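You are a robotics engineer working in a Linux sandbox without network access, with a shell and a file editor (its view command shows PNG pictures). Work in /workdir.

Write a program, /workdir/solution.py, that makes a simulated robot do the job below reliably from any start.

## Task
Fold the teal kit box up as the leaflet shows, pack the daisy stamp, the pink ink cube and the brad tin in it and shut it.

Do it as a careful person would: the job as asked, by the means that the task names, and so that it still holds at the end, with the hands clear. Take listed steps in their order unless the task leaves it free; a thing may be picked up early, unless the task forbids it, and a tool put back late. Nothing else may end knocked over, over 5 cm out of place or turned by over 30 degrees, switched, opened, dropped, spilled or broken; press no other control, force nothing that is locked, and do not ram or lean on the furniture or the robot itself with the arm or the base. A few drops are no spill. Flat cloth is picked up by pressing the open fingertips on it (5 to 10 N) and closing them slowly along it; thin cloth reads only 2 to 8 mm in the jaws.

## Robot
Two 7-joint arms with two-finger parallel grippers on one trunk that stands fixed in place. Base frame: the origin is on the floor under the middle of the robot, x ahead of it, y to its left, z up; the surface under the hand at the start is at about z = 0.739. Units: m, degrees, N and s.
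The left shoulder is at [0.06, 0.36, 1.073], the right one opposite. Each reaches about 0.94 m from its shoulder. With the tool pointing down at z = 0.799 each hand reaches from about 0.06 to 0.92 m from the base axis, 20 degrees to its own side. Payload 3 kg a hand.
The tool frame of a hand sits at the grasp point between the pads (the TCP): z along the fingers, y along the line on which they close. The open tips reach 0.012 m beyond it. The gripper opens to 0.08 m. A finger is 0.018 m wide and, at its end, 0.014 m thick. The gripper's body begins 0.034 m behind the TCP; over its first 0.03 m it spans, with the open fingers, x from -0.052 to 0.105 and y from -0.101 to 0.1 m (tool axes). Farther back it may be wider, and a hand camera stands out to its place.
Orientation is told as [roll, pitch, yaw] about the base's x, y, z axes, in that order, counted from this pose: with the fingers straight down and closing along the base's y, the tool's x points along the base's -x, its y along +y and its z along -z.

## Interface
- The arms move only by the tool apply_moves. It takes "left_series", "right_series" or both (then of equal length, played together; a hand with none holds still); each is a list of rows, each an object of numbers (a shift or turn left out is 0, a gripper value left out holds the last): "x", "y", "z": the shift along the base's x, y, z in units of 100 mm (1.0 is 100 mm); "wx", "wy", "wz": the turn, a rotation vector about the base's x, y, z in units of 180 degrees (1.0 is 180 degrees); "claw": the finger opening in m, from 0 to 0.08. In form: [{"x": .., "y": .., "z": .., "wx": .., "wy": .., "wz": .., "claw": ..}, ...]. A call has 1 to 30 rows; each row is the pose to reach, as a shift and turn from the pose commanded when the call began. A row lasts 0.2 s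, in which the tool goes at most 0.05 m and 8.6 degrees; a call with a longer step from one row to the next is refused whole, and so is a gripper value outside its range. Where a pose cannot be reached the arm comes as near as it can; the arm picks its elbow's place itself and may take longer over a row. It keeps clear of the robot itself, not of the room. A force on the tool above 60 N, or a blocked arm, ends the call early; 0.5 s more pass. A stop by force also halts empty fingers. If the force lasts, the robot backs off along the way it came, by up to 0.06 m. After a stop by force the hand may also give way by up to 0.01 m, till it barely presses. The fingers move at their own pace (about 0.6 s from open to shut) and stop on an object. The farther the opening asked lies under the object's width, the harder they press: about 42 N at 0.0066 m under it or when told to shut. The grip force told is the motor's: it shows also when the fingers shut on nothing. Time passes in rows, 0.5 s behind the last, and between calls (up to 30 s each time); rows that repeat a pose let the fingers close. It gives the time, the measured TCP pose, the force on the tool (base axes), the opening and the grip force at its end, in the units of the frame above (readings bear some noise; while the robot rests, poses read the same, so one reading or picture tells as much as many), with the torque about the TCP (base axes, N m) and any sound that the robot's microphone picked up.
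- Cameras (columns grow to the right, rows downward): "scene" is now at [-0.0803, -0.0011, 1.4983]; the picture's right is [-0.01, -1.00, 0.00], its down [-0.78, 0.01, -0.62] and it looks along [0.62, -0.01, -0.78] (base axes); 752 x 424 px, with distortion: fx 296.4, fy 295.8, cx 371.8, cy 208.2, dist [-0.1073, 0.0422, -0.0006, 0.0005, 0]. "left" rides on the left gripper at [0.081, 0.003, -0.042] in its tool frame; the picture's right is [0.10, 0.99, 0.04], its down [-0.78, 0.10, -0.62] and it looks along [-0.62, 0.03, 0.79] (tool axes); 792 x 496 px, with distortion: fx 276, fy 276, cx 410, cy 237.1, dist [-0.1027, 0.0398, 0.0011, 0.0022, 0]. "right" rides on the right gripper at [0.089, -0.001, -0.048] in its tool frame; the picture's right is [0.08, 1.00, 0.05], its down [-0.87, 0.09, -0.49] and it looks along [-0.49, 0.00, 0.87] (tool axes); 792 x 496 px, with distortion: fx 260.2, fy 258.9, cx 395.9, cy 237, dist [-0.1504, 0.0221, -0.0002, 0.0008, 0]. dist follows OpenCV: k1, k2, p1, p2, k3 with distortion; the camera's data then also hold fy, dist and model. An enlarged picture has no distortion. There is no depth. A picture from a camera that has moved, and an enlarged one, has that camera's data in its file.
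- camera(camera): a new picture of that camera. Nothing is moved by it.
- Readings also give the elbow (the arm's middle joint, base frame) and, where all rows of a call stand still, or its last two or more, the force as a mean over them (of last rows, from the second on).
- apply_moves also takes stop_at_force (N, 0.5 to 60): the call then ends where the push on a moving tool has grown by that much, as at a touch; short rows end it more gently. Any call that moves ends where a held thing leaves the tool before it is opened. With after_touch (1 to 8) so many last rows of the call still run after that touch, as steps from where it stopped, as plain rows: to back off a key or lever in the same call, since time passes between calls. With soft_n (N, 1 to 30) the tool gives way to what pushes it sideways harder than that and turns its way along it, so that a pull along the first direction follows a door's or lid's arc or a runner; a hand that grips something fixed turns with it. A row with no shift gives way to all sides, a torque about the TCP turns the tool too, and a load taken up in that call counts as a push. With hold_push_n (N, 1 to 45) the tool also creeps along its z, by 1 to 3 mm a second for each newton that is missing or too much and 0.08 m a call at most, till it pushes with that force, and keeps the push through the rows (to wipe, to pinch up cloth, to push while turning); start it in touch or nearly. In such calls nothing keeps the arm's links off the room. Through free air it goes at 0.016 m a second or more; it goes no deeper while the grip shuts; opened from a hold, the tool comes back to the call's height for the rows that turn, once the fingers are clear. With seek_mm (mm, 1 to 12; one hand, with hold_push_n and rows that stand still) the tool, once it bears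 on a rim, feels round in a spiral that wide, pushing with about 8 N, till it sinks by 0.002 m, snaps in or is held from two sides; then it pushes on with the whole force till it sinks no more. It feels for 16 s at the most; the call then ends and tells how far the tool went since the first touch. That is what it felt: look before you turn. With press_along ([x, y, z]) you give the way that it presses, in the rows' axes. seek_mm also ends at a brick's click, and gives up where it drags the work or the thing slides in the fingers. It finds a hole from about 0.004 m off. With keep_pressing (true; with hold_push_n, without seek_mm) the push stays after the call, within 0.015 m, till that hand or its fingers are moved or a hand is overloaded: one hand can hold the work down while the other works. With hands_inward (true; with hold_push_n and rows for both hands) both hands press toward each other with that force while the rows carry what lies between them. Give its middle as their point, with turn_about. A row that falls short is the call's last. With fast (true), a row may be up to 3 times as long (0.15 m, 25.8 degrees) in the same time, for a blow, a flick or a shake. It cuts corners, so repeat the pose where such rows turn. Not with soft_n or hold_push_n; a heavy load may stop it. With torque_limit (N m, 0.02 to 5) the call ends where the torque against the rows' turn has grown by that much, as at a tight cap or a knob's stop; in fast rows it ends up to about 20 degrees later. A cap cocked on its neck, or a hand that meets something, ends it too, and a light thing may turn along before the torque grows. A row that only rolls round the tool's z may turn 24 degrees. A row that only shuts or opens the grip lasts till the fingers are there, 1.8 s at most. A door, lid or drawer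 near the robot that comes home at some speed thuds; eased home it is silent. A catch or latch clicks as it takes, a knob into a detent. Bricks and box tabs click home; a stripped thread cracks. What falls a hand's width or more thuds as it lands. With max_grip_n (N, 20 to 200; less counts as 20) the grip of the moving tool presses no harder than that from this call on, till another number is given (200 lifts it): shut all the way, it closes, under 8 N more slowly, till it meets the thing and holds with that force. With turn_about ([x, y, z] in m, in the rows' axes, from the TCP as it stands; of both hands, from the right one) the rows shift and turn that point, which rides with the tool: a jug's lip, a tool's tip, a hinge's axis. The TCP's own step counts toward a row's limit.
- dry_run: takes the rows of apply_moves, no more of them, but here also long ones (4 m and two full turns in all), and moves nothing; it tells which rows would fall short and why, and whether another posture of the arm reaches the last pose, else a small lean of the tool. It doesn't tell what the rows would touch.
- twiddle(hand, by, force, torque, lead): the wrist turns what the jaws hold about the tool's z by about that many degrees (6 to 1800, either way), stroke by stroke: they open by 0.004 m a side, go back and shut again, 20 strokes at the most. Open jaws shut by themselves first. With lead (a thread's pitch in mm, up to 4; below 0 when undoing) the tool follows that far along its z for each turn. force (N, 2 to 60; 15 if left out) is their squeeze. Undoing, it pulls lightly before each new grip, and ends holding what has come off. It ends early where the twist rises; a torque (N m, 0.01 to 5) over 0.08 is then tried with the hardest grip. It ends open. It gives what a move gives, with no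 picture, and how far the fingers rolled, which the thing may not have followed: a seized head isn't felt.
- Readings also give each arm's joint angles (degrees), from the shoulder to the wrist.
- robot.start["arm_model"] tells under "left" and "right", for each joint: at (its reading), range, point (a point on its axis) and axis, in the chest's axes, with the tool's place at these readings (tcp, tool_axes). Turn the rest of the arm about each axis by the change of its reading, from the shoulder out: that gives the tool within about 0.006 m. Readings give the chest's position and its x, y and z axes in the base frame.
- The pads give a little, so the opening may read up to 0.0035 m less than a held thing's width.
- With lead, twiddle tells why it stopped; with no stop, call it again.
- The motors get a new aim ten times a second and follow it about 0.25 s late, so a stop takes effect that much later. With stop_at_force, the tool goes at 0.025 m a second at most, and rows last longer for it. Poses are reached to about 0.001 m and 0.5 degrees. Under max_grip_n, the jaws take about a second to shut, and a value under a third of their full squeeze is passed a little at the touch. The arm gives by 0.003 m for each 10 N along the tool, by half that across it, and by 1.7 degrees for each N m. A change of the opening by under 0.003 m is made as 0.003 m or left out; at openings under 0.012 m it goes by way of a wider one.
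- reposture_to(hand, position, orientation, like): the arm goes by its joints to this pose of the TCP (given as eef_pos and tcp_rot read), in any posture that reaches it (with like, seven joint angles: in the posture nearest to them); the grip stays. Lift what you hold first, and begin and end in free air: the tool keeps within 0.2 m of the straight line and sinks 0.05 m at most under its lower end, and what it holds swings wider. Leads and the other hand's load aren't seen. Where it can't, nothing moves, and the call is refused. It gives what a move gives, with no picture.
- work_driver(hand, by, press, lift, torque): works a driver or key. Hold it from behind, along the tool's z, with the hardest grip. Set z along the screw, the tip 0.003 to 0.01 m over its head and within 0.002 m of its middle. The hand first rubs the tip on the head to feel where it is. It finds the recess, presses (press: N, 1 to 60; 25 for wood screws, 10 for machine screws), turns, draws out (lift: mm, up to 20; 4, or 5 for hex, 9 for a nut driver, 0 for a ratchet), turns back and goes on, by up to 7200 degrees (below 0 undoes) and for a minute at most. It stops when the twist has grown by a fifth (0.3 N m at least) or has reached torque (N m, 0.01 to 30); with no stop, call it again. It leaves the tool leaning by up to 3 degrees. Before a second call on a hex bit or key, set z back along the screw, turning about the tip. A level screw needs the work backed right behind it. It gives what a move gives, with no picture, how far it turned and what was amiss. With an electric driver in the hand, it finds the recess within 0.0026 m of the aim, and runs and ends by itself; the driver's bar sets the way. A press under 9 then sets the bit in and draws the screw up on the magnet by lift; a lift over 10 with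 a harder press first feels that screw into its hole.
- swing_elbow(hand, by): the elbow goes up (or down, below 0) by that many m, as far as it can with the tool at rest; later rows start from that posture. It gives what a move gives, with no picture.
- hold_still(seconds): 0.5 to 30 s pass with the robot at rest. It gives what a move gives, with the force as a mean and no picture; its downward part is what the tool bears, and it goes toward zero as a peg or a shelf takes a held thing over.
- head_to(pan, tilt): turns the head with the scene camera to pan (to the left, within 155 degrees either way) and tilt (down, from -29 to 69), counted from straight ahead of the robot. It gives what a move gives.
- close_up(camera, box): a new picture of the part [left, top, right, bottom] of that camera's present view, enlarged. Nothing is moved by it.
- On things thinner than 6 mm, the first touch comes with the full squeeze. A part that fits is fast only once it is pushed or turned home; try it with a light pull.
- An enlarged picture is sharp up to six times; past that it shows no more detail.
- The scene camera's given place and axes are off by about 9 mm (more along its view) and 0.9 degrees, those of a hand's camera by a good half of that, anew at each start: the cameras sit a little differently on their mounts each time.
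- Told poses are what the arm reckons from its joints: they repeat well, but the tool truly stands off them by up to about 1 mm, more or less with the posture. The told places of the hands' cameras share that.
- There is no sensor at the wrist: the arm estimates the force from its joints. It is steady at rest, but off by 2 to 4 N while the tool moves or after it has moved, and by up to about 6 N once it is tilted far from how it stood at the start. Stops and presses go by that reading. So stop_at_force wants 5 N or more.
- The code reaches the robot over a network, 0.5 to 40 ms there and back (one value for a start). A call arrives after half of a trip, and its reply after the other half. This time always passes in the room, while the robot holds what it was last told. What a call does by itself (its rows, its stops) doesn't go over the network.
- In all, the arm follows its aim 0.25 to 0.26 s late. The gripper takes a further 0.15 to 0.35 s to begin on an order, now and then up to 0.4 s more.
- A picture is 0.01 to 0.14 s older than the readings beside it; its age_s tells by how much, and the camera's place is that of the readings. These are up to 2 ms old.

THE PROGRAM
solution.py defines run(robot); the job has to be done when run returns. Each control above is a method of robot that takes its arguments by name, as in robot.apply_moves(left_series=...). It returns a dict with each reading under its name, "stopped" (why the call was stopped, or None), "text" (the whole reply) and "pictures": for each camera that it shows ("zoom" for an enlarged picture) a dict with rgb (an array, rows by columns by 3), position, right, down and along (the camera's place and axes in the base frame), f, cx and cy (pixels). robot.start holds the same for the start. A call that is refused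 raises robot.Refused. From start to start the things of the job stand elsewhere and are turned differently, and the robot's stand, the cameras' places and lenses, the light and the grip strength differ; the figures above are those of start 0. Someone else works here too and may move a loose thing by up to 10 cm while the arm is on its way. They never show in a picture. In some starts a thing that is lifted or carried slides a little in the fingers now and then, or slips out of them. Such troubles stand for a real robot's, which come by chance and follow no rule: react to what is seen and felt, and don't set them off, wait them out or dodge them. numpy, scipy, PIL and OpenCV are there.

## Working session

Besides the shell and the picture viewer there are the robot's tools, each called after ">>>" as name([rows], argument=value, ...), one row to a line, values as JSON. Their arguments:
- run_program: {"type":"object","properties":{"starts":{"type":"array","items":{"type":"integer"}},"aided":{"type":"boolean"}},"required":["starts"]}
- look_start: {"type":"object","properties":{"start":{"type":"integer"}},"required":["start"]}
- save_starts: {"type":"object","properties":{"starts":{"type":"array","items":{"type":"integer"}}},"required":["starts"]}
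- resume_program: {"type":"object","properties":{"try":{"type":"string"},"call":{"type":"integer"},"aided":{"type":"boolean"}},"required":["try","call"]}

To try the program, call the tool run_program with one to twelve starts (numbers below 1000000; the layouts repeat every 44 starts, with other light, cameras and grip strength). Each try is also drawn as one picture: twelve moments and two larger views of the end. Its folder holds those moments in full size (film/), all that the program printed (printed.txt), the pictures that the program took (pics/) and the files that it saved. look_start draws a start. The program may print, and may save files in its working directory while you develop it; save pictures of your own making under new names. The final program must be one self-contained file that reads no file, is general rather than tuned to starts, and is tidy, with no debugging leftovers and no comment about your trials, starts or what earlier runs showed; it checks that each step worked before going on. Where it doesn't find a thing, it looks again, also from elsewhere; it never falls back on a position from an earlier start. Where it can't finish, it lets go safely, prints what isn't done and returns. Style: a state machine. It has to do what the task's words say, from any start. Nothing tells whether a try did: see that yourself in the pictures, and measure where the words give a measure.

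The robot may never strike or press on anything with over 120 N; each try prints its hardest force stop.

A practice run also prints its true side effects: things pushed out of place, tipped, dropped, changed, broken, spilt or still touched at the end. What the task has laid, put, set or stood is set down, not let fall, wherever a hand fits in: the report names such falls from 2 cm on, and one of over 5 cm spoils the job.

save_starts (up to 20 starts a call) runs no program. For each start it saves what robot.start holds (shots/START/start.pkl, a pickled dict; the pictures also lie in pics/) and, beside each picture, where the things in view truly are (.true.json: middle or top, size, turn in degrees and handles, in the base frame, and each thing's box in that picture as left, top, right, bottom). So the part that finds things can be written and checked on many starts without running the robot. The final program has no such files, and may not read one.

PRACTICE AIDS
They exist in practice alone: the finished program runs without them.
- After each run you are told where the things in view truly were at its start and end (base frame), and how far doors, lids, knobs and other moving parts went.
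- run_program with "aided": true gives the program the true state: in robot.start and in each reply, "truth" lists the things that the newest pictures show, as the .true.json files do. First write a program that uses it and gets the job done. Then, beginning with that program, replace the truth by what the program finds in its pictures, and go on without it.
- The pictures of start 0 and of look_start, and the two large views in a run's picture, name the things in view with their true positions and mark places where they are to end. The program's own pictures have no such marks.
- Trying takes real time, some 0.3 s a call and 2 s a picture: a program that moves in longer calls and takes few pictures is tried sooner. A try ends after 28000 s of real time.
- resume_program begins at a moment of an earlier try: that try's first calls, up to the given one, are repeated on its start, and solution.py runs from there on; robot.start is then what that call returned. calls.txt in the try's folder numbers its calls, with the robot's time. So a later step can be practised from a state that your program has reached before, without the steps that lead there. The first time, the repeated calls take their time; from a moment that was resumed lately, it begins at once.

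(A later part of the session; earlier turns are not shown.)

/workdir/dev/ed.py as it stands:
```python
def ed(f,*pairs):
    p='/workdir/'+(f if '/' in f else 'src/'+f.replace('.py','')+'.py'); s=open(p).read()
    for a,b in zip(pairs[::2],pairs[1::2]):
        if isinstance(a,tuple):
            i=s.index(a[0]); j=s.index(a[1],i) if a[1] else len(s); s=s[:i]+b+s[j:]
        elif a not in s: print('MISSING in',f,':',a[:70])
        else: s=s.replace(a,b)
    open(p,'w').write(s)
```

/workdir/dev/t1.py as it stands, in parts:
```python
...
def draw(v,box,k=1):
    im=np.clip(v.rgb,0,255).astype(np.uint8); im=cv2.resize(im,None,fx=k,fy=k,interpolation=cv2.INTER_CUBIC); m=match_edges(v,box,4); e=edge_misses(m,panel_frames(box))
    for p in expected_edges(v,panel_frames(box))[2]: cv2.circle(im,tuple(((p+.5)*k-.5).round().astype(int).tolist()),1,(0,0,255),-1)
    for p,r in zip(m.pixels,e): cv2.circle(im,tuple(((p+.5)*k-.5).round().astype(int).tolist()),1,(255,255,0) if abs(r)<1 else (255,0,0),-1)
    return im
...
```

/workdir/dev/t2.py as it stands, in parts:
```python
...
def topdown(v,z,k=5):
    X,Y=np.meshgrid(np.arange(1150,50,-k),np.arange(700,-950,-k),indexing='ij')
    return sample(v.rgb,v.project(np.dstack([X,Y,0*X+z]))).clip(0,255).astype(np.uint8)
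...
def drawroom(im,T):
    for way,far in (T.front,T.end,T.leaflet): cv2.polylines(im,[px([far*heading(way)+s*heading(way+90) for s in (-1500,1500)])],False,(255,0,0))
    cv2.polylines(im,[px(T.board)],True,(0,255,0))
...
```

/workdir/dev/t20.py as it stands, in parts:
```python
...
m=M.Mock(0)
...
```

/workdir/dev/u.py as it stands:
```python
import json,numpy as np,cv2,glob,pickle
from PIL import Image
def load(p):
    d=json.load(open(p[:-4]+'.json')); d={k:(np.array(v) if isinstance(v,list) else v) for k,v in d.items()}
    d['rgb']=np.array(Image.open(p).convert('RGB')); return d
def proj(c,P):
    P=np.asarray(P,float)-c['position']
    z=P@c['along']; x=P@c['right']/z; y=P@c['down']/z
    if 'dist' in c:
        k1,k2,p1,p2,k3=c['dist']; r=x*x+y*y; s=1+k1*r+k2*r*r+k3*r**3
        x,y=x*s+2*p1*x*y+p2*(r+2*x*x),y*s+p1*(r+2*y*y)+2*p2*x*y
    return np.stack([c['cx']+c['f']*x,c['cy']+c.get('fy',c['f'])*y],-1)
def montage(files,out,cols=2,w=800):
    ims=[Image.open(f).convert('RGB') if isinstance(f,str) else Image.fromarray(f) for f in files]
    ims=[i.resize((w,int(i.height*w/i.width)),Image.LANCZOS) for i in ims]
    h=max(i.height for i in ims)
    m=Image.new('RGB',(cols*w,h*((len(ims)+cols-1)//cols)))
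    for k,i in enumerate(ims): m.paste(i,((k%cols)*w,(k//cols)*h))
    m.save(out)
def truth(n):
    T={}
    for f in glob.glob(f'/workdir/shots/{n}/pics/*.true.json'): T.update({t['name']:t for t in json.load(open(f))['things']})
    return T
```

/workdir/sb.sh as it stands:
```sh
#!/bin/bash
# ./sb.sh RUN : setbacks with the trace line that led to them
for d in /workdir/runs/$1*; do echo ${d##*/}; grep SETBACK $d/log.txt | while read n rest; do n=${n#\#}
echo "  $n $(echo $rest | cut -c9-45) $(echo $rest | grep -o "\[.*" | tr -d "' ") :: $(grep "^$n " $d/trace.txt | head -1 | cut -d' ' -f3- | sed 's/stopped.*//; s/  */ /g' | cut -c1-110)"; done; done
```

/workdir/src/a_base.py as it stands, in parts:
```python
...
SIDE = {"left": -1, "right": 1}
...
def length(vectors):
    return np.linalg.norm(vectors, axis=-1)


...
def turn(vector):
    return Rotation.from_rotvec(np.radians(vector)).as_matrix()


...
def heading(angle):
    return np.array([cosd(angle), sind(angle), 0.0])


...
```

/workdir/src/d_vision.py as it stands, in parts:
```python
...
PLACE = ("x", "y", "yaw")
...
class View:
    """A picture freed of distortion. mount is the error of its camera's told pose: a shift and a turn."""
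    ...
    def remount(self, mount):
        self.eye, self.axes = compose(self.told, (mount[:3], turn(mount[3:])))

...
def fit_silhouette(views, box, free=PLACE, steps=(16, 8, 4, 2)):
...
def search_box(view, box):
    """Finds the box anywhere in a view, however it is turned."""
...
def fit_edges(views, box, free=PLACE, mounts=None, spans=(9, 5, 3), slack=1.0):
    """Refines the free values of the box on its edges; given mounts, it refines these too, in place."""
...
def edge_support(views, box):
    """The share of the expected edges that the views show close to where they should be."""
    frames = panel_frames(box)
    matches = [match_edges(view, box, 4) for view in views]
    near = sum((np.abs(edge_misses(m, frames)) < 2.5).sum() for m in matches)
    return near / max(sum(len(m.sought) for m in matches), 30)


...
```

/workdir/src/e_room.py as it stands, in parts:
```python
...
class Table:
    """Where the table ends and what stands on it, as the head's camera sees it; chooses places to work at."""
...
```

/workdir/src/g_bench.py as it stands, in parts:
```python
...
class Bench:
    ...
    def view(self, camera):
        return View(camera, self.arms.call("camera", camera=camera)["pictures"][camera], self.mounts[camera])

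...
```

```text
truly, parts that move: teal kit box right side turns from 90 (shut) to 0 (open) degrees: 0 at the start, 0 to 135.6 on the way, 89.3 at the end; teal kit box right front ear turns from 90 (shut) to 0 (open) degrees: -0 at the start, -2.5 to 147.8 on the way, 89.6 at the end; teal kit box right back ear turns from 90 (shut) to 0 (open) degrees: 0 at the start, -2.5 to 146.2 on the way, 89.4 at the end; teal kit box front wall turns from 90 (shut) to 0 (open) degrees: -0 at the start, -0 to 90.6 on the way, 89.4 at the end; teal kit box back wall turns from 90 (shut) to 0 (open) degrees: -0 at the start, -1.3 to 90.5 on the way, 87.4 at the end; teal kit box wall top turns from 90 (shut) to 0 (open) degrees: -0 at the start, -0 to 98 on the way, 90 at the end; teal kit box inner wall turns from 90 (shut) to 0 (open) degrees: -0 at the start, -0 to 108.5 on the way, 89.2 at the end; teal kit box left side turns from 90 (shut) to 0 (open) degrees: -0 at the start, -0 to 137 on the way, 89.3 at the end
The box is folded, packed and shut.

start 644206: the program ran to its end; ended at 994 s after 546 calls; force stops 0; side effects: none; picture: runs/065_start644206/film.png
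truly, at the start (base frame, m): teal kit box middle [0.532, -0.173, 0.741], turned 151.0 degrees; daisy stamp middle [0.659, 0.216, 0.756], turned -145.0 degrees; teal kit box inside top [0.531, -0.174, 0.743], turned 151.0 degrees; pink ink cube middle [0.6, 0.183, 0.756], turned 133.0 degrees; brad tin middle [0.521, 0.157, 0.756], turned 111.0 degrees; kit goods board middle [0.601, 0.195, 0.743], turned -62.0 degrees; teal kit box left side middle [0.629, -0.227, 0.741], turned to -0.0 degrees (shut 90.0, open 0.0); teal kit box left front ear middle [0.676, -0.142, 0.741], turned to -0.0 degrees (shut 90.0, open 0.0); teal kit box front wall middle [0.579, -0.089, 0.741], turned to -0.0 degrees (shut 90.0, open 0.0); teal kit box left back ear middle [0.582, -0.31, 0.741], turned to 0.0 degrees (shut 90.0, open 0.0); teal kit box back wall middle [0.485, -0.257, 0.741], turned to -0.0 degrees (shut 90.0, open 0.0); teal kit box wall top middle [0.592, -0.064, 0.741], turned to -0.0 degrees (shut 90.0, open 0.0); teal kit box inner wall middle [0.606, -0.04, 0.741], turned to -0.0 degrees (shut 90.0, open 0.0); teal kit box right side middle [0.435, -0.118, 0.741], turned to 0.0 degrees (shut 90.0, open 0.0); teal kit box right front ear middle [0.482, -0.033, 0.741], turned to -0.0 degrees (shut 90.0, open 0.0); teal kit box left lid wing middle [0.527, -0.388, 0.741], turned to 0.0 degrees (shut 90.0, open 0.0)
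truly, at the end (base frame, m): teal kit box middle [0.477, -0.061, 0.741], turned -180.0 degrees; kit goods board middle [0.601, 0.195, 0.743], turned -62.0 degrees; teal kit box back wall middle [0.478, -0.134, 0.766], turned to 87.5 degrees (shut 90.0, open 0.0); teal kit box right back ear middle [0.418, -0.13, 0.766], turned to 89.4 degrees (shut 90.0, open 0.0); teal kit box lid middle [0.477, -0.068, 0.789], turned to 93.4 degrees (shut 90.0, open 0.0)
truly, parts that move: teal kit box left side turns from 90 (shut) to 0 (open) degrees: -0 at the start, -0 to 136.5 on the way, 89.4 at the end; teal kit box left front ear turns from 90 (shut) to 0 (open) degrees: -0 at the start, -4.1 to 146.8 on the way, 89.6 at the end; teal kit box front wall turns from 90 (shut) to 0 (open) degrees: -0 at the start, -0 to 90.6 on the way, 89.4 at the end; teal kit box left back ear turns from 90 (shut) to 0 (open) degrees: 0 at the start, -4 to 146.4 on the way, 89.4 at the end; teal kit box back wall turns from 90 (shut) to 0 (open) degrees: -0 at the start, -1.7 to 90.5 on the way, 87.5 at the end; teal kit box wall top turns from 90 (shut) to 0 (open) degrees: -0 at the start, -0 to 97.2 on the way, 90.5 at the end; teal kit box inner wall turns from 90 (shut) to 0 (open) degrees: -0 at the start, -0 to 107 on the way, 88.7 at the end; teal kit box right side turns from 90 (shut) to 0 (open) degrees: 0 at the start, 0 to 135.9 on the way, 89.4 at the end
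The box is folded, packed and shut.

start 665371: the program ran to its end; ended at 1001 s after 552 calls; force stops 0; side effects: none; picture: runs/065_start665371/film.png
truly, at the start (base frame, m): teal kit box middle [0.408, -0.039, 0.736], turned -101.0 degrees; daisy stamp middle [0.484, 0.209, 0.75], turned 141.0 degrees; teal kit box inside top [0.409, -0.039, 0.737], turned -101.0 degrees; pink ink cube middle [0.419, 0.167, 0.75], turned -2.0 degrees; brad tin middle [0.354, 0.161, 0.749], turned 139.0 degrees; teal kit box back wall middle [0.502, -0.057, 0.736], turned to -0.0 degrees (shut 90.0, open 0.0); teal kit box right back ear middle [0.481, -0.166, 0.736], turned to 0.0 degrees (shut 90.0, open 0.0); teal kit box lid middle [0.592, -0.074, 0.736], turned to 0.0 degrees (shut 90.0, open 0.0); teal kit box left back ear middle [0.523, 0.052, 0.736], turned to 0.0 degrees (shut 90.0, open 0.0); teal kit box right side middle [0.387, -0.148, 0.736], turned to 0.0 degrees (shut 90.0, open 0.0); teal kit box left side middle [0.429, 0.07, 0.736], turned to -0.0 degrees (shut 90.0, open 0.0); teal kit box right lid wing middle [0.576, -0.174, 0.736], turned to 0.0 degrees (shut 90.0, open 0.0); teal kit box left lid wing middle [0.613, 0.024, 0.736], turned to 0.0 degrees (shut 90.0, open 0.0); teal kit box front wall middle [0.313, -0.021, 0.736], turned to -0.0 degrees (shut 90.0, open 0.0); teal kit box lid flap middle [0.677, -0.09, 0.736], turned to 0.0 degrees (shut 90.0, open 0.0); teal kit box wall top middle [0.286, -0.016, 0.736], turned to -0.0 degrees (shut 90.0, open 0.0)
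truly, at the end (base frame, m): teal kit box middle [0.475, -0.091, 0.736], turned -180.0 degrees; teal kit box back wall middle [0.476, -0.164, 0.76], turned to 87.5 degrees (shut 90.0, open 0.0); kit goods board middle [0.417, 0.187, 0.737], turned -80.0 degrees; teal kit box right back ear middle [0.416, -0.16, 0.76], turned to 89.4 degrees (shut 90.0, open 0.0); teal kit box lid middle [0.475, -0.098, 0.784], turned to 93.4 degrees (shut 90.0, open 0.0); teal kit box left lid wing middle [0.558, -0.095, 0.765], turned to 88.6 degrees (shut 90.0, open 0.0); teal kit box right lid wing middle [0.393, -0.096, 0.765], turned to 88.0 degrees (shut 90.0, open 0.0); teal kit box left side middle [0.562, -0.091, 0.76], turned to 89.4 degrees (shut 90.0, open 0.0); teal kit box right side middle [0.388, -0.092, 0.76], turned to 89.4 degrees (shut 90.0, open 0.0)
truly, parts that move: teal kit box back wall turns from 90 (shut) to 0 (open) degrees: -0 at the start, -0.7 to 90.5 on the way, 87.5 at the end; teal kit box right back ear turns from 90 (shut) to 0 (open) degrees: 0 at the start, -4.3 to 147.3 on the way, 89.4 at the end; teal kit box lid turns from 90 (shut) to 0 (open) degrees: 0 at the start, -0.1 to 93.4 on the way, 93.4 at the end; teal kit box left back ear turns from 90 (shut) to 0 (open) degrees: 0 at the start, -3.8 to 146.9 on the way, 89.4 at the end; teal kit box right side turns from 90 (shut) to 0 (open) degrees: 0 at the start, 0 to 136.6 on the way, 89.4 at the end; teal kit box left side turns from 90 (shut) to 0 (open) degrees: -0 at the start, -0 to 136.4 on the way, 89.4 at the end; teal kit box right lid wing turns from 90 (shut) to 0 (open) degrees: 0 at the start, 0 to 149.1 on the way, 88 at the end; teal kit box left lid wing turns from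 90 (shut) to 0 (open) degrees: 0 at the start, 0 to 150.1 on the way, 88.6 at the end
The box is folded, packed and shut.

start 766708: the program ran to its end; ended at 344 s after 239 calls; force stops 0; side effects: none; picture: runs/065_start766708/film.png
truly, at the start (base frame, m): teal kit box middle [0.539, -0.234, 0.735], turned 162.0 degrees; daisy stamp middle [0.672, 0.184, 0.749], turned -154.0 degrees; teal kit box inside top [0.539, -0.235, 0.737], turned 162.0 degrees; pink ink cube middle [0.599, 0.15, 0.75], turned 31.0 degrees; brad tin middle [0.559, 0.071, 0.749], turned -61.0 degrees; teal kit box left back ear middle [0.615, -0.359, 0.735], turned to 0.0 degrees (shut 90.0, open 0.0); teal kit box left lid wing middle [0.575, -0.446, 0.735], turned to 0.0 degrees (shut 90.0, open 0.0); teal kit box back wall middle [0.509, -0.325, 0.735], turned to -0.0 degrees (shut 90.0, open 0.0); teal kit box lid middle [0.481, -0.412, 0.735], turned to 0.0 degrees (shut 90.0, open 0.0); teal kit box left side middle [0.645, -0.268, 0.735], turned to -0.0 degrees (shut 90.0, open 0.0); teal kit box lid flap middle [0.454, -0.494, 0.735], turned to 0.0 degrees (shut 90.0, open 0.0); kit goods board middle [0.614, 0.141, 0.736], turned -37.0 degrees; teal kit box right back ear middle [0.404, -0.29, 0.735], turned to 0.0 degrees (shut 90.0, open 0.0); teal kit box right lid wing middle [0.384, -0.383, 0.735], turned to 0.0 degrees (shut 90.0, open 0.0); teal kit box left front ear middle [0.675, -0.176, 0.735], turned to -0.0 degrees (shut 90.0, open 0.0); teal kit box front wall middle [0.569, -0.142, 0.735], turned to -0.0 degrees (shut 90.0, open 0.0)
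truly, at the end (base frame, m): teal kit box middle [0.539, -0.234, 0.735], turned 162.0 degrees; daisy stamp middle [0.672, 0.184, 0.749], turned -154.0 degrees; teal kit box inside top [0.539, -0.235, 0.737], turned 162.0 degrees; pink ink cube middle [0.599, 0.15, 0.75], turned 31.0 degrees; brad tin middle [0.559, 0.071, 0.749], turned -61.0 degrees; teal kit box lid middle [0.481, -0.412, 0.735], turned to -0.0 degrees (shut 90.0, open 0.0); teal kit box lid flap middle [0.454, -0.494, 0.735], turned to 0.0 degrees (shut 90.0, open 0.0); teal kit box left lid wing middle [0.575, -0.446, 0.735], turned to 0.0 degrees (shut 90.0, open 0.0); teal kit box right lid wing middle [0.384, -0.383, 0.735], turned to 0.0 degrees (shut 90.0, open 0.0); teal kit box back wall middle [0.509, -0.325, 0.735], turned to -0.0 degrees (shut 90.0, open 0.0); teal kit box left back ear middle [0.615, -0.359, 0.735], turned to 0.0 degrees (shut 90.0, open 0.0); teal kit box right back ear middle [0.404, -0.29, 0.735], turned to 0.0 degrees (shut 90.0, open 0.0); teal kit box left side middle [0.645, -0.268, 0.735], turned to 0.0 degrees (shut 90.0, open 0.0); teal kit box right side middle [0.433, -0.199, 0.735], turned to 0.0 degrees (shut 90.0, open 0.0); teal kit box front wall middle [0.569, -0.142, 0.735], turned to 0.0 degrees (shut 90.0, open 0.0); kit goods board middle [0.614, 0.141, 0.736], turned -37.0 degrees
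truly, parts that move: teal kit box left back ear turns from 90 (shut) to 0 (open) degrees: 0 at the start, 0 to 0 on the way, 0 at the end; teal kit box left lid wing turns from 90 (shut) to 0 (open) degrees: 0 at the start, 0 to 0 on the way, 0 at the end; teal kit box back wall turns from 90 (shut) to 0 (open) degrees: -0 at the start, -0 to -0 on the way, -0 at the end; teal kit box lid turns from 90 (shut) to 0 (open) degrees: 0 at the start, 0 to 0 on the way, -0 at the end; teal kit box left side turns from 90 (shut) to 0 (open) degrees: -0 at the start, -0 to -0 on the way, 0 at the end; teal kit box lid flap turns from 90 (shut) to 0 (open) degrees: 0 at the start, 0 to 0 on the way, 0 at the end; teal kit box right back ear turns from 90 (shut) to 0 (open) degrees: 0 at the start, 0 to 0 on the way, 0 at the end; teal kit box right lid wing turns from 90 (shut) to 0 (open) degrees: 0 at the start, 0 to 0 on the way, 0 at the end
Setback in the state act: the pictures of the flat box do not agree
Setback in the state act: the pictures of the flat box do not agree
Setback in the state act: the pictures of the flat box do not agree
Setback in the state act: the pictures of the flat box do not agree
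Setback in the state act: the pictures of the flat box do not agree
Setback in the state act: the pictures of the flat box do not agree
Not done: find the box, raise the left side, raise the right side, turn the left ears in, turn the right ears in, lift the front edge, lock the front wall, raise the back wall, fold the left wing, fold the right wing, fold the flap, pack the daisy stamp, pack the pink ink cube, pack the brad tin, shut the lid.

start 643246: the program ran to its end; ended at 1038 s after 572 calls; force stops 1, the hardest at 60 N; side effects: none; picture: runs/065_start643246/film.png
truly, at the start (base frame, m): teal kit box middle [0.599, -0.232, 0.741], turned -157.0 degrees; daisy stamp middle [0.556, 0.094, 0.755], turned 85.0 degrees; teal kit box inside top [0.6, -0.233, 0.743], turned -157.0 degrees; pink ink cube middle [0.606, 0.124, 0.755], turned -67.0 degrees; brad tin middle [0.658, 0.226, 0.754], turned 117.0 degrees; teal kit box back wall middle [0.636, -0.321, 0.741], turned to -0.0 degrees (shut 90.0, open 0.0); teal kit box right back ear middle [0.533, -0.363, 0.741], turned to 0.0 degrees (shut 90.0, open 0.0); teal kit box lid middle [0.671, -0.405, 0.741], turned to 0.0 degrees (shut 90.0, open 0.0); teal kit box right side middle [0.496, -0.275, 0.741], turned to 0.0 degrees (shut 90.0, open 0.0); teal kit box left back ear middle [0.738, -0.277, 0.741], turned to 0.0 degrees (shut 90.0, open 0.0); kit goods board middle [0.601, 0.146, 0.742], turned 134.0 degrees; teal kit box left side middle [0.702, -0.189, 0.741], turned to -0.0 degrees (shut 90.0, open 0.0); teal kit box right lid wing middle [0.58, -0.446, 0.741], turned to 0.0 degrees (shut 90.0, open 0.0); teal kit box left lid wing middle [0.765, -0.369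, 0.741], turned to 0.0 degrees (shut 90.0, open 0.0); teal kit box front wall middle [0.562, -0.143, 0.741], turned to -0.0 degrees (shut 90.0, open 0.0); teal kit box right front ear middle [0.459, -0.185, 0.741], turned to -0.0 degrees (shut 90.0, open 0.0)
truly, at the end (base frame, m): teal kit box middle [0.535, -0.077, 0.741], turned -180.0 degrees; teal kit box back wall middle [0.535, -0.15, 0.766], turned to 87.5 degrees (shut 90.0, open 0.0); kit goods board middle [0.606, 0.157, 0.742], turned 134.0 degrees; teal kit box lid middle [0.535, -0.084, 0.789], turned to 93.5 degrees (shut 90.0, open 0.0); teal kit box right lid wing middle [0.452, -0.081, 0.77], turned to 88.0 degrees (shut 90.0, open 0.0)
truly, parts that move: teal kit box back wall turns from 90 (shut) to 0 (open) degrees: -0 at the start, -0.3 to 90.5 on the way, 87.5 at the end; teal kit box right back ear turns from 90 (shut) to 0 (open) degrees: 0 at the start, -2.7 to 148 on the way, 89.4 at the end; teal kit box lid turns from 90 (shut) to 0 (open) degrees: 0 at the start, -0.6 to 93.5 on the way, 93.5 at the end; teal kit box right side turns from 90 (shut) to 0 (open) degrees: 0 at the start, 0 to 135.8 on the way, 89.5 at the end; teal kit box left back ear turns from 90 (shut) to 0 (open) degrees: 0 at the start, -1.8 to 147.7 on the way, 89.4 at the end; teal kit box left side turns from 90 (shut) to 0 (open) degrees: -0 at the start, -0 to 135.2 on the way, 89.5 at the end; teal kit box right lid wing turns from 90 (shut) to 0 (open) degrees: 0 at the start, 0 to 149.5 on the way, 88 at the end; teal kit box left lid wing turns from 90 (shut) to 0 (open) degrees: 0 at the start, 0 to 150.5 on the way, 88.6 at the end
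Setback in the state act: stopped in row 14 (right hand): the force on the tool passed its limit at 60 N (the readings are from after the stop); the commanded pose is now the measured one
The box is folded, packed and shut.

start 799185: the program ran to its end; ended at 1070 s after 596 calls; force stops 1, the hardest at 60 N; side effects: none; picture: runs/065_start799185/film.png
truly, at the start (base frame, m): teal kit box middle [0.458, -0.205, 0.748], turned -173.0 degrees; daisy stamp middle [0.615, 0.137, 0.763], turned 74.0 degrees; teal kit box inside top [0.458, -0.207, 0.75], turned -173.0 degrees; pink ink cube middle [0.579, 0.069, 0.763], turned -53.0 degrees; brad tin middle [0.599, -0.017, 0.762], turned -140.0 degrees; teal kit box back wall middle [0.47, -0.3, 0.748], turned to -0.0 degrees (shut 90.0, open 0.0); teal kit box right back ear middle [0.36, -0.314, 0.748], turned to 0.0 degrees (shut 90.0, open 0.0); teal kit box lid middle [0.481, -0.391, 0.748], turned to 0.0 degrees (shut 90.0, open 0.0); teal kit box right lid wing middle [0.382, -0.406, 0.748], turned to 0.0 degrees (shut 90.0, open 0.0); teal kit box right side middle [0.347, -0.219, 0.748], turned to 0.0 degrees (shut 90.0, open 0.0); kit goods board middle [0.598, 0.072, 0.75], turned -4.0 degrees; teal kit box left back ear middle [0.58, -0.286, 0.748], turned to 0.0 degrees (shut 90.0, open 0.0); teal kit box left lid wing middle [0.581, -0.381, 0.748], turned to 0.0 degrees (shut 90.0, open 0.0); teal kit box lid flap middle [0.492, -0.476, 0.748], turned to 0.0 degrees (shut 90.0, open 0.0); teal kit box left side middle [0.568, -0.191, 0.748], turned to -0.0 degrees (shut 90.0, open 0.0); teal kit box front wall middle [0.445, -0.109, 0.748], turned to -0.0 degrees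 (shut 90.0, open 0.0)
truly, at the end (base frame, m): teal kit box middle [0.475, -0.15, 0.748], turned -180.0 degrees; teal kit box back wall middle [0.475, -0.223, 0.773], turned to 87.5 degrees (shut 90.0, open 0.0); teal kit box lid middle [0.475, -0.157, 0.796], turned to 93.5 degrees (shut 90.0, open 0.0); teal kit box left lid wing middle [0.558, -0.154, 0.778], turned to 88.2 degrees (shut 90.0, open 0.0); teal kit box right lid wing middle [0.393, -0.154, 0.778], turned to 88.3 degrees (shut 90.0, open 0.0); teal kit box left side middle [0.562, -0.15, 0.773], turned to 89.4 degrees (shut 90.0, open 0.0); teal kit box right side middle [0.389, -0.15, 0.773], turned to 89.4 degrees (shut 90.0, open 0.0); teal kit box wall top middle [0.475, -0.081, 0.798], turned to 90.3 degrees (shut 90.0, open 0.0); teal kit box lid flap middle [0.475, -0.09, 0.775], turned to 86.1 degrees (shut 90.0, open 0.0); teal kit box inner wall middle [0.475, -0.085, 0.773], turned to 88.9 degrees (shut 90.0, open 0.0); teal kit box front wall middle [0.475, -0.078, 0.773], turned to 89.4 degrees (shut 90.0, open 0.0)
truly, parts that move: teal kit box back wall turns from 90 (shut) to 0 (open) degrees: -0 at the start, -0.1 to 90.5 on the way, 87.5 at the end; teal kit box right back ear turns from 90 (shut) to 0 (open) degrees: 0 at the start, -5.2 to 146.6 on the way, 89.4 at the end; teal kit box lid turns from 90 (shut) to 0 (open) degrees: 0 at the start, -1 to 93.5 on the way, 93.5 at the end; teal kit box right lid wing turns from 90 (shut) to 0 (open) degrees: 0 at the start, 0 to 150.2 on the way, 88.3 at the end; teal kit box right side turns from 90 (shut) to 0 (open) degrees: 0 at the start, 0 to 137 on the way, 89.4 at the end; teal kit box left back ear turns from 90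 (shut) to 0 (open) degrees: 0 at the start, -4.3 to 149 on the way, 89.4 at the end; teal kit box left lid wing turns from 90 (shut) to 0 (open) degrees: 0 at the start, 0 to 150.2 on the way, 88.2 at the end; teal kit box lid flap turns from 90 (shut) to 0 (open) degrees: 0 at the start, 0 to 104 on the way, 86.1 at the end
Setback in the state act: stopped in row 3 (right hand): the force on the tool passed its limit at 60 N (the readings are from after the stop); the commanded pose is now the measured one
The box is folded, packed and shut.
```

```bash
cd /workdir; ./sb.sh 065 | cut -c1-170 | grep -v "^065_start[0-9]*$" | sort -u -k2,8 | head; grep -n "SETBACK\|==" runs/065_start602401/log.txt | tail -13 | head -5; grep -c "refused" runs/0[56]*/printed.txt | grep -v ":0"; ls runs/065_start766708/*.pkl | head -4; cat dev/t1.py | head -20
```

```text
  400 reposture_to was refused: it found no [fold_flap:1383,crease:1244,hold:997] ::  L(-52.3,201.5,127.8)F(1,-1,-2)g20 | ['left hand out of reach, approached as far as t
  84 stopped in row 14 (right hand): the f [raise_side:1261,crease:1248,catch_edge:1204] ::  L(-147.8,0.3,12.7)F(1,-1,-1)g0 | box(1,0,0) 
  98 stopped in row 3 (right hand): the fo [raise_side:1261,crease:1249,go:1730] ::  L(-147.3,0.2,12.1)F(-1,-2,1)g0 | box(3,0,0) 
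  41 the pictures of the flat box do not a [look_round:1073] ::  L(117.5,-274.0,259.8)F(-1,1,0)g80 R(-96.3,312.2,259.9)F(0,-2,-0)g80 | 
24:#361 680s == fold the right wing
26:#391 743s == fold the flap
27:#400 SETBACK reposture_to was refused: it found no way there; nothing moved ['fold_flap:1383', 'crease:1244', 'hold:997']
29:#411 769s == fold the flap
30:#420 SETBACK reposture_to was refused: it found no way there; nothing moved ['fold_flap:1383', 'crease:1244', 'hold:997']
runs/050_start12/printed.txt:1
runs/056_start140634/printed.txt:1
runs/065_start602401/printed.txt:6
runs/065_start766708/cal_025.pkl
runs/065_start766708/cal_033.pkl
runs/065_start766708/cal_041.pkl
runs/065_start766708/cal_064.pkl
import sys,time; sys.path.insert(0,'/workdir/dev')
from u import *
for f in 'a_base b_card c_arms d_vision'.split(): exec(open(f'/workdir/src/{f}.py').read())
def draw(v,box,k=1):
    im=np.clip(v.rgb,0,255).astype(np.uint8); im=cv2.resize(im,None,fx=k,fy=k,interpolation=cv2.INTER_CUBIC); m=match_edges(v,box,4); e=edge_misses(m,panel_frames(box))
    for p in expected_edges(v,panel_frames(box))[2]: cv2.circle(im,tuple(((p+.5)*k-.5).round().astype(int).tolist()),1,(0,0,255),-1)
    for p,r in zip(m.pixels,e): cv2.circle(im,tuple(((p+.5)*k-.5).round().astype(int).tolist()),1,(255,255,0) if abs(r)<1 else (255,0,0),-1)
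    return im
if __name__=='__main__':
  for n in map(int,sys.argv[1:]):
    T=truth(n); b=T['teal kit box']; t=time.time()
    mounts={c:np.zeros(6) for c in ('scene','left','right')}
    V=[View(c,load(f'shots/{n}/pics/000_{c}.png'),mounts[c]) for c in mounts]
    box=search_box(V[0],flat_blank(0,0,740,0)); o=overlap(V[:1],box); t1=time.time()-t
    err=lambda:np.round([box['x']-1000*b['centre'][0],box['y']-1000*b['centre'][1],box['z']+1.5-1000*b['centre'][2],wrap(box['yaw']-b['yaw'])],1)
    e0=err(); box=fit_silhouette(V,box,PLACE+('z',)); box=fit_edges(V,box,PLACE+('z',),mounts,(20,12,6,3))
    print(n,round(o,2),e0,err(),round(overlap(V,box),2),round(edge_support(V,box),2),round(t1,1),round(time.time()-t,1))
  montage([draw(v,box) for v in V],'/tmp/v.png',2,792)
```

```bash
cd /workdir && grep -E "^(39[2-9]|400) " runs/065_start602401/trace.txt | cut -c1-230; grep -E "^(39[1-9]|400) " runs/065_start602401/joints.txt | python3 -c "
import sys,re
for l in sys.stdin: print(re.sub(r'\.\d+','',l.strip()))"; cat > dev/t23.py <<'F'
import sys; sys.path.insert(0,'/workdir/dev'); A=sys.argv[1:]
from t1 import *
import pickle,glob
F=[pickle.load(open(f,'rb')) for f in sorted(glob.glob(f'/workdir/runs/{A[0]}*/cal_*.pkl'))[:3]]
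mounts={c:np.zeros(6) for c in ('scene','left','right')}
V=[View(c,{**p,'rgb':cv2.imdecode(p['rgb'],1)},mounts[c]) for d in F for c,p in d['pics']]
b0=F[0]['box']; box=fit_edges(V,fit_silhouette(V,b0),mounts=mounts,spans=(20,12,6,3))
print([round(b0[k],1) for k in PLACE+('z',)],[round(box[k],1) for k in PLACE],F[0]['T']['teal kit box']['centre'],{k:v.round(1).tolist() for k,v in mounts.items()})
print([round(edge_support([v],box),2) for v in V])
montage([draw(v,box) for v in V],'/tmp/v.png',3,400)
F
python3 dev/t23.py 065_start766708; grep -E "^([3-9]|1[0-9]) " runs/065_start766708/trace.txt | cut -c1-90 | tail -9
```

```text
392 crease:1240 repo R(101.3,329.1,215.6)F(-2,-2,0)g80 |    
393 crease:1240  R(47.7,315.0,87.9)F(-1,-3,3)g0 |    
394 crease:1241 hold R(48.2,314.9,87.9)F(-1,-3,3)g0 |    
396 crease:1242  R(47.9,315.2,15.9)F(-3,-2,4)g0 |    
397 crease:1242  R(48.3,315.0,12.2)F(-0,-4,10)g0 |    
398 crease:1243  R(48.4,314.9,87.6)F(-2,-2,2)g0 |    
399 crease:1244 repo L(-89.9,191.1,214.5)F(1,-0,-0)g80 |    
400 crease:1244  L(-52.3,201.5,127.8)F(1,-1,-2)g20 |    ['left hand out of reach, approached as far as the arm can: row 3 (row 3: the arm would meet the other arm; short by 0.004 m and 0.0 degrees)']
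391 [-85, 33, 103, 141, -40, 54, -43] [-32, -13, 41, 146, 11, 44, -90]
392 [-85, 32, 102, 141, -40, 54, -43] [18, 19, -9, 111, 4, 48, -68] [19, 19, -10, 111, 4, 48, -68]
393 [-85, 32, 102, 141, -40, 54, -43] [20, 34, -5, 109, 5, 36, -64]
394 [-85, 32, 102, 141, -40, 54, -43] [20, 34, -5, 109, 5, 36, -64]
396 [-85, 32, 102, 141, -40, 54, -43] [20, 43, -5, 107, 7, 29, -65]
397 [-85, 32, 102, 141, -40, 54, -43] [20, 43, -5, 106, 7, 29, -65]
398 [-85, 32, 102, 141, -40, 54, -43] [20, 34, -6, 110, 5, 35, -64]
399 [-10, 36, 51, 105, -21, 48, -56] [20, 34, -6, 109, 5, 36, -64] [-11, 36, 52, 105, -22, 48, -55]
400 [-0, 46, 43, 99, -28, 42, -51] [20, 34, -6, 110, 5, 36, -64]
[np.float64(505.3), np.float64(-193.8), 160.0, np.float64(734.4)] [540.0, -233.7, 161.9] [0.539, -0.234, 0.735] {'scene': [3.3, 0.8, 0.6, -0.1, 0.5, -0.6], 'left': [-0.4, 4.9, -3.9, -0.2, 0.1, -1.2], 'right': [2.8, -0.3, -2.8, -0.3, 0.3, -0.7]}
[np.float64(0.03), np.float64(0.83), np.float64(0.96), np.float64(0.11), np.float64(0.79), np.float64(1.0), np.float64(0.11), np.float64(1.0), np.float64(1.0)]
11 look_r:1069  R(-0.2,-0.6,22.3)F(-1,-1,1)g0 |    
12 look_r:1069  R(-0.1,-0.0,18.7)F(-1,-2,1)g0 |    
13 look_r:1069  R(-0.2,0.3,16.5)F(-1,-2,0)g0 |    
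14 look_r:1069  R(-0.4,-0.8,13.3)F(-1,-0,2)g0 |    
15 look_r:1069  R(-0.2,-0.4,10.5)F(-2,-1,2)g0 |    
16 look_r:1069  R(-0.2,-0.5,10.4)F(-1,1,10)g0 |    
17 look_r:1070  R(-18.3,50.7,215.4)F(-1,-2,-2)g0 |    
18 look_r:1070 repo R(-179.8,137.5,215.3)F(-0,-2,0)g0 |    
19 look_r:1070 repo L(165.5,-30.3,214.9)F(-2,0,1)g80 |    
```

View /tmp/v.png

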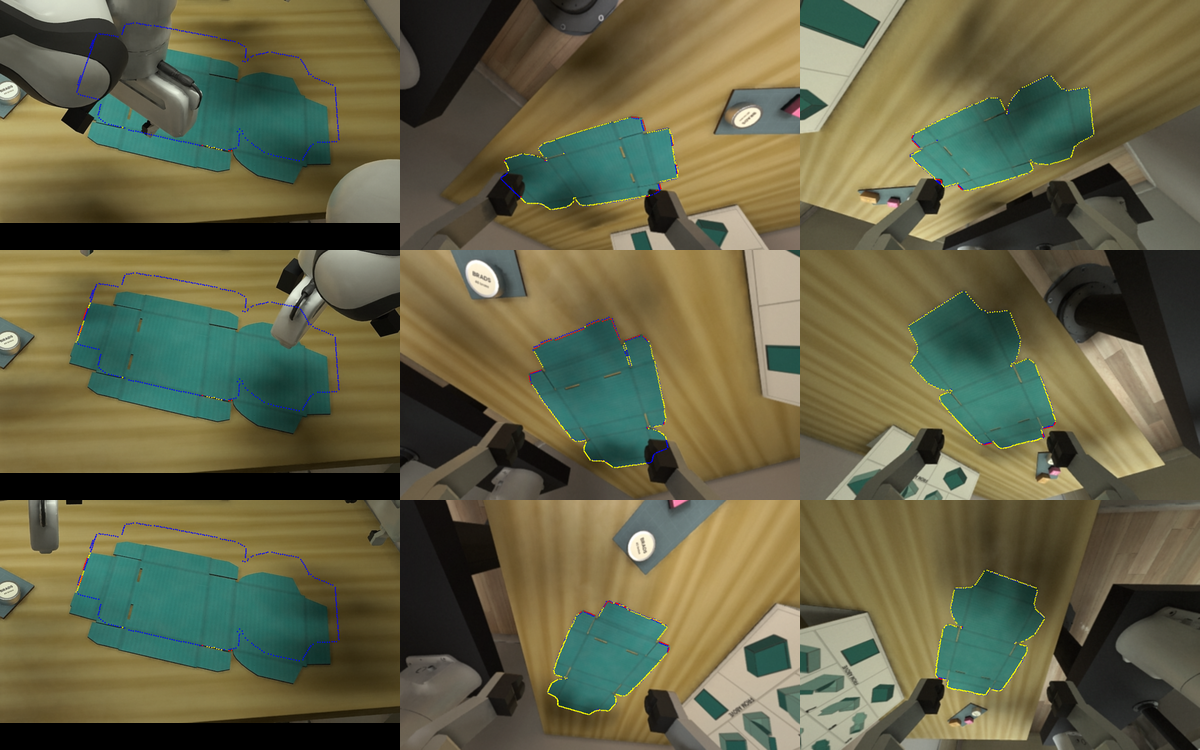

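```bash
cd /workdir; cat dev/t20.py; python3 - <<'F'
import glob,pickle,numpy as np
M=[]
for d in sorted(glob.glob('/workdir/runs/0[56]*')):
    f=sorted(glob.glob(d+'/sv_*.pkl'))
    if f:
        try: m=pickle.load(open(f[0],'rb'))['mounts']
        except Exception: continue
        M.append(np.r_[m['scene'],m['left'],m['right']])
M=np.array(M); np.set_printoptions(precision=1,suppress=True,linewidth=200); print(len(M)); print(M.std(0)); print(np.abs(M).max(0))
print(np.sort(np.hypot(M[:,3]-M[:,1]/16,M[:,4]+M[:,0]/16))[-12:])
F
nproc
```

```text
import sys; sys.path.insert(0,'/workdir/dev'); A=sys.argv[1:]; sys.argv=sys.argv[:1]
import mock as M, numpy as np, glob, re
m=M.Mock(0)
for d in sorted(sum((glob.glob(f'/workdir/runs/{a}*') for a in A),[])):
    tr={l.split()[0]:l for l in open(d+'/trace.txt') if l[0].isdigit() and '|' in l}; best={}; out=[]
    for l in open(d+'/joints.txt'):
        n=l.split()[0]; q=[np.radians(eval(x)) for x in re.findall(r'\[.*?\]',l)[:2]]
        p=[m.arm[h].fk(x)[0] for h,x in zip(('left','right'),q)]
        if np.linalg.norm(p[0]-p[1])>.34: continue
        c=M.clear(*[M.shape(m.arm[h],x,.04) for h,x in zip(('left','right'),q)],True)
        if 'other arm' in tr[n]: out.append(f'!{n}:{c[0]:.0f}{c[1]}')
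        elif c[0]<45: k=tr[n].split()[1][:6]; best[k]=min(best.get(k,(99,)),(round(c[0]),c[1],n))
    print(d.split('/')[-1][2:].replace('_start',':'),*[f'{k}{v[0]}{v[1]}' for k,v in best.items()],*out[:4])
104
[5.5 4.8 9.9 0.4 0.5 0.5 3.1 3.3 6.7 0.3 0.4 0.4 3.5 2.8 6.2 0.3 0.4 0.3]
[15.2 19.3 35.   1.4  1.4  1.4  8.6  9.  16.1  0.8  1.1  1.1  8.2  8.3 17.7  0.8  1.1  0.9]
[1.2 1.2 1.2 1.2 1.3 1.3 1.3 1.4 1.4 1.6 1.7 2. ]
2
```

```bash
cd /workdir && cat > dev/t24.py <<'F'
import sys; sys.path.insert(0,'/workdir/dev'); A=sys.argv[1:]
from t1 import *
import pickle,glob
rs=np.random.RandomState(int(A[0]))
for d in sorted(sum((glob.glob(f'/workdir/runs/{a}*') for a in A[1:]),[])):
  F=[pickle.load(open(f,'rb')) for f in sorted(glob.glob(d+'/cal_*.pkl'))[:3]]; out=[]; T=F[0]['T']['teal kit box']
  for mode,bump in (('old',0),('new',0),('new',4)):
    mounts={c:np.zeros(6) for c in ('scene','left','right')}
    V=[View(c,{**p,'rgb':cv2.imdecode(p['rgb'],1)},mounts[c]) for f in F for c,p in f['pics']]
    R=turn(bump*heading(rs.rand()*360))
    for v in V[::3]: v.told=(v.told[0],v.told[1]@R); v.remount(mounts['scene'])
    b0=search_box(V[6],F[0]['box']) if bump else F[0]['box']
    if mode=='old': box=fit_silhouette(V,b0)
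    else:
        box=fit_silhouette([v for v in V if v.camera in SIDE],b0)
        fit_edges([v for v in V if v.camera not in SIDE],box,(),mounts,(90,60,40))
    box=fit_edges(V,box,mounts=mounts,spans=(20,12,6,3))
    out.append(f"{np.hypot(box['x']-1000*T['centre'][0],box['y']-1000*T['centre'][1]):.1f}/{min(edge_support([v],box) for v in V):.2f}/{length(mounts['scene'][:3]):.0f}")
  print(d[-6:],*out,flush=True)
F
(OMP_NUM_THREADS=1 python3 dev/t24.py 1 065 > /tmp/a.txt 2>&1 &  OMP_NUM_THREADS=1 python3 dev/t24.py 2 060 > /tmp/b.txt 2>&1; wait); paste /tmp/a.txt /tmp/b.txt
```

```text
251076 0.9/0.76/20 0.9/0.76/20 0.9/0.76/19	137298 1.0/0.81/12 1.0/0.81/12 1.1/0.81/14
321509 1.2/0.82/15 1.2/0.82/15 1.2/0.82/15	226605 0.4/0.79/13 0.4/0.79/13 0.4/0.78/8
tart41 0.1/0.82/10 0.1/0.82/10 0.2/0.83/9	335512 1.4/0.80/7 1.4/0.80/7 1.4/0.80/7
419229 0.5/0.85/10 0.5/0.85/10 0.2/0.86/11	387340 0.9/0.70/10 0.9/0.70/10 0.9/0.70/11
420857 0.6/0.82/8 0.6/0.82/8 0.7/0.82/7	413030 0.2/0.69/17 0.2/0.69/17 0.1/0.68/22
602401 1.2/0.87/15 1.2/0.87/15 1.3/0.88/17	448184 0.8/0.76/15 0.8/0.76/15 0.8/0.76/16
643246 0.5/0.78/5 0.5/0.78/5 0.4/0.78/4	483840 1.0/0.78/9 1.0/0.78/9 1.0/0.78/9
644206 0.7/0.71/7 0.7/0.71/7 0.9/0.71/10	t63773 0.9/0.82/4 0.9/0.82/4 0.9/0.82/7
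665371 0.4/0.84/9 0.4/0.84/9 0.5/0.84/8	678011 1.2/0.78/5 1.2/0.78/5 1.1/0.81/8
745800 1.1/0.78/21 1.0/0.78/21 1.1/0.78/21	701505 0.1/0.74/14 0.1/0.74/14 0.3/0.74/13
766708 1.1/0.03/3 1.2/0.70/18 1.1/0.70/19	837675 1.1/0.84/11 1.0/0.84/12 1.1/0.84/14
799185 1.3/0.73/12 1.3/0.73/12 1.2/0.73/10	964370 0.9/0.67/20 0.9/0.67/20 0.9/0.67/20
```

```bash
cd /workdir && cat > /tmp/e.py <<'F'
from ed import ed
ed('g_bench',
'''        box = fit_edges(views, fit_silhouette(views, self.box), mounts=self.mounts, spans=(20, 12, 6, 3))
        if min(edge_support([view], box) for view in views) < 0.5:
''','''        box = fit_silhouette([view for view in views if view.camera in SIDE], self.box)
        fit_edges([view for view in views if view.camera == "scene"], box, (), self.mounts, spans=(90, 60, 40))
        box = fit_edges(views, box, mounts=self.mounts, spans=(20, 12, 6, 3))
        if min(edge_support([view], box) for view in views) < 0.4:
''')
F
cd dev && PYTHONPATH=. python3 /tmp/e.py && cd .. && python3 dev/t20.py 065 061 060 | cut -c1-150; grep -n "def shape" -A16 dev/mock.py | cut -c1-220
```

```text
0:137298 crease37l7/blk R(146.43l7/body lock_f35body/l7 catch_43body/l7
0:226605 crease38l7/blk lock_f34body/l7 catch_44body/l7
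0:335512 L(-14642body/l7 crease26l6/l5 turn_e43l6/l5 lock_f36body/l7 catch_36l6/l5
0:387340 crease36l7/blk lock_f34body/l7 catch_43body/l7
0:413030 catch_33l5/l6 crease30l5/l6 lock_f31body/l7
0:448184 crease37l7/blk lock_f35body/l7 catch_42body/l7
0:483840 crease35l7/blk lock_f35body/l7 catch_43body/l7
0:63773 crease36l7/blk lock_f32body/l7 catch_43body/l7
0:678011 catch_42body/l7 crease33l5/l6 lock_f34body/l7
0:701505 crease36l7/blk lock_f34body/l7 catch_43body/l7
0:837675 crease36l7/blk catch_37l6/l5 lock_f34body/l7
0:964370 crease37l7/blk lock_f34body/l7 catch_43body/l7
1:266382 crease35l7/blk lock_f33body/l7 catch_42body/l7
1:316943 crease36l7/blk lock_f34body/l7 catch_42body/l7
1:427308 crease37l7/blk lock_f34body/l7 catch_42body/l7
1:44378 crease37l7/blk lock_f35body/l7 catch_42body/l7
1:466634 crease37l7/blk lock_f35body/l7 catch_41body/l7
1:467173 crease38l7/blk lock_f35body/l7 catch_43body/l7
1:519757 crease2l6/l5 catch_-1l6/l5 lock_f34body/l7
1:522530 L(-14642body/l7 crease37body/l7 turn_e45l6/l5 lock_f36body/l7 catch_44body/l7
1:705347 catch_19l5/l6 crease27l5/l6 lock_f33body/l7
1:717336 crease36l7/blk lock_f33body/l7 catch_42body/l7
1:807011 crease36l7/blk lock_f34body/l7 catch_45body/l7
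1:98284 crease36l7/blk lock_f33body/l7 catch_44body/l7
5:251076 crease29l6/l5 turn_e45l6/l5 lock_f35body/l7 catch_39l6/l5
5:321509 crease37l7/blk lock_f34body/l7 catch_43body/l7
5:41 crease36l7/blk lock_f31body/l7 catch_42body/l7
5:419229 crease36l7/blk lock_f35body/l7 catch_44body/l7
5:420857 crease38body/l7 lock_f35body/l7 catch_42body/l7
5:602401 L(-14743body/l7 crease17l6/l5 catch_2l6/l5 turn_e24l6/l5 lock_f24l6/l5 R(48.915l6/l5 R(48.115l6/l5 R(47.815l6/l5 R(47.715l6/l5 R(48.315l6/l5 
5:643246 L(-14742body/l7 crease36l7/blk lock_f34body/l7 catch_43body/l7
5:644206 catch_31l5/l6 crease30l5/l6 lock_f34body/l7
5:665371 crease37l7/blk lock_f35body/l7 catch_41body/l7
5:745800 crease36l7/blk lock_f35body/l7 catch_44body/l7
5:766708
5:799185 L(-14742body/l7 crease37body/l7 lock_f35body/l7 catch_43body/l7
31:def shape(arm,q,g):
32-    p,R,P,A=arm.fk(q); p=p*1000;P=P*1000; S=[]
33-    for n,(c,h) in boxes(g).items(): S.append((n,bpts(np.array(c),np.array(h))@R.T+p,0))
34-    seg=lambda a,b:np.linspace(a,b,10)
35-    S+=[('l7',seg(p-R[:,2]*125,p-R[:,2]*250),47),('l6',seg(P[5],p-R[:,2]*207),52),('fore',seg(P[5],P[5]-(P[5]-P[3])@A[4]*A[4]),58),('up',seg(P[1],P[1]+((P[3]-P[1])@A[2])*A[2]),60),('elb',seg(P[3]-65*A[3],P[3]+65*A[3])
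36-    a5=A[5]*arm.side
37-    S.append(('l5',seg(P[5]+a5*80,P[5]+a5*70-.4*((P[5]-P[3])@A[4])*A[4]),45))
38-    return S,p,R,g
39-def clear(a,b,links=None):
40-    best=(1e9,'')
41-    for (S,_,_,_),(T,p,R,g),fl in ((a,b,0),(b,a,1)):
42-        for n,pts,r in S:
43-            if links is not None and bool(r)!=links: continue
44-            L=(pts-p)@R
45-            for m,(c,h) in boxes(g).items():
46-                d=np.abs(L-c)-h; d=(np.linalg.norm(np.maximum(d,0),axis=1)+np.minimum(d.max(1),0)).min()-r
47-                best=min(best,(d,f'{m}/{n}' if fl else f'{n}/{m}'))
```

```bash
cd /workdir && python3 - <<'F'
import glob,pickle,base64,numpy as np,collections
R=pickle.load(open('dev/rooms.pkl','rb')); D=collections.defaultdict(list)
for d in sorted(glob.glob('runs/0[56]*')):
    try: t=pickle.loads(base64.b64decode(open(d+'/states.txt').readline().split('|')[2]))['table']
    except Exception: continue
    n=int(d.split('start')[1].split('_')[0]); D[n%44].append((d[5:8]+':'+str(n),t))
for l in sorted(D):
    r=R[l]
    for n,t in D[l]:
        e=[t['front'][0]-r['front'][0],t['front'][1]-r['front'][1],t['end'][1]-r['end'][1],t['leaflet'][1]-r['leaflet'][1],np.linalg.norm(t['board'].mean(0)-r['board'].mean(0))]
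        if abs(e[0])>3 or max(map(abs,e[1:]))>45: print(l,n,np.round(e),'end',np.round(t['end']),np.round(r['end']))
print(sum(map(len,D.values())), sorted(round(r['end'][1]) for r in R.values()))
F
grep -c "other arm" runs/065_start602401/trace.txt; grep -m2 -n "other arm\|body" runs/065_start602401/trace.txt | cut -c1-60
```

```text
7 061:807011 [ -1.   8. -58. -40.  31.] end [274. 683.] [275. 741.]
11 061:316943 [ 1. -8. 45. 24.  9.] end [265. 711.] [264. 665.]
17 052:61 [  0. -10. -56. -22.  13.] end [278. 706.] [278. 762.]
17 060:63773 [ -1. -14. -68. -25.  15.] end [277. 694.] [278. 762.]
21 055:699753 [  0. -24.  23.  58.  32.] end [265. 711.] [265. 689.]
21 056:946021 [  1. -26.  33.  53.  33.] end [266. 722.] [265. 689.]
34 054:163670 [  0.   6. -66. -38.  30.] end [272. 768.] [272. 834.]
35 054:536483 [  0. -35.  24.  51.  37.] end [274. 724.] [274. 700.]
37 055:210357 [   0.  -11.   -6. -179.    7.] end [266. 655.] [266. 661.]
37 056:610801 [   0.  -11.   -6. -179.    8.] end [266. 655.] [266. 661.]
37 059:610801 [   0.  -11.   -3. -179.    8.] end [266. 657.] [266. 661.]
41 065:602401 [  -2.   -9. -247.   24.   23.] end [275. 478.] [277. 724.]
104 [661, 665, 665, 673, 675, 680, 686, 688, 689, 694, 700, 713, 715, 715, 724, 726, 735, 736, 741, 746, 748, 751, 756, 757, 762, 775, 777, 781, 783, 793, 794, 796, 799, 803, 805, 809, 809, 817, 818, 818, 823, 829, 834, 836]
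11
363:400 crease:1244  L(-52.3,201.5,127.8)F(1,-1,-2)g20 |    
364:401   L(-52.5,201.5,128.6)F(1,-0,-1)g20 |    ['left hand
```

```bash
cd /workdir; cat > dev/t25.py <<'F'
import sys; sys.path.insert(0,'/workdir/dev'); A=sys.argv[1:]
from t2 import *
import glob,base64,pickle
def scene(d):
    S=pickle.loads(base64.b64decode(open(d+'/states.txt').readline().split('|')[2]))
    v=View('scene',load(sorted(f for f in glob.glob(d+'/pics/*_scene.png') if '/000_' not in f)[0]),S['mounts']['scene'])
    return v,S['box']
if __name__=='__main__':
  ims=[]
  for a in A:
    v,box=scene(glob.glob(f'/workdir/runs/{a}*')[0]); T=Table(v,search_box(v,box)); im=topdown(v,box['z']); drawroom(im,T); ims.append(im); print(T.end,T.leaflet)
  montage(ims,'/tmp/v.png',2,560)
F
python3 dev/t25.py 065_start602401 056_start610801
```

```text
(np.float64(275.0), np.float64(477.5263253871897)) (np.float64(365.0), np.float64(805.7066207711837))
(np.float64(266.0), np.float64(655.3846757917638)) (np.float64(356.0), np.float64(754.4474616783871))
```

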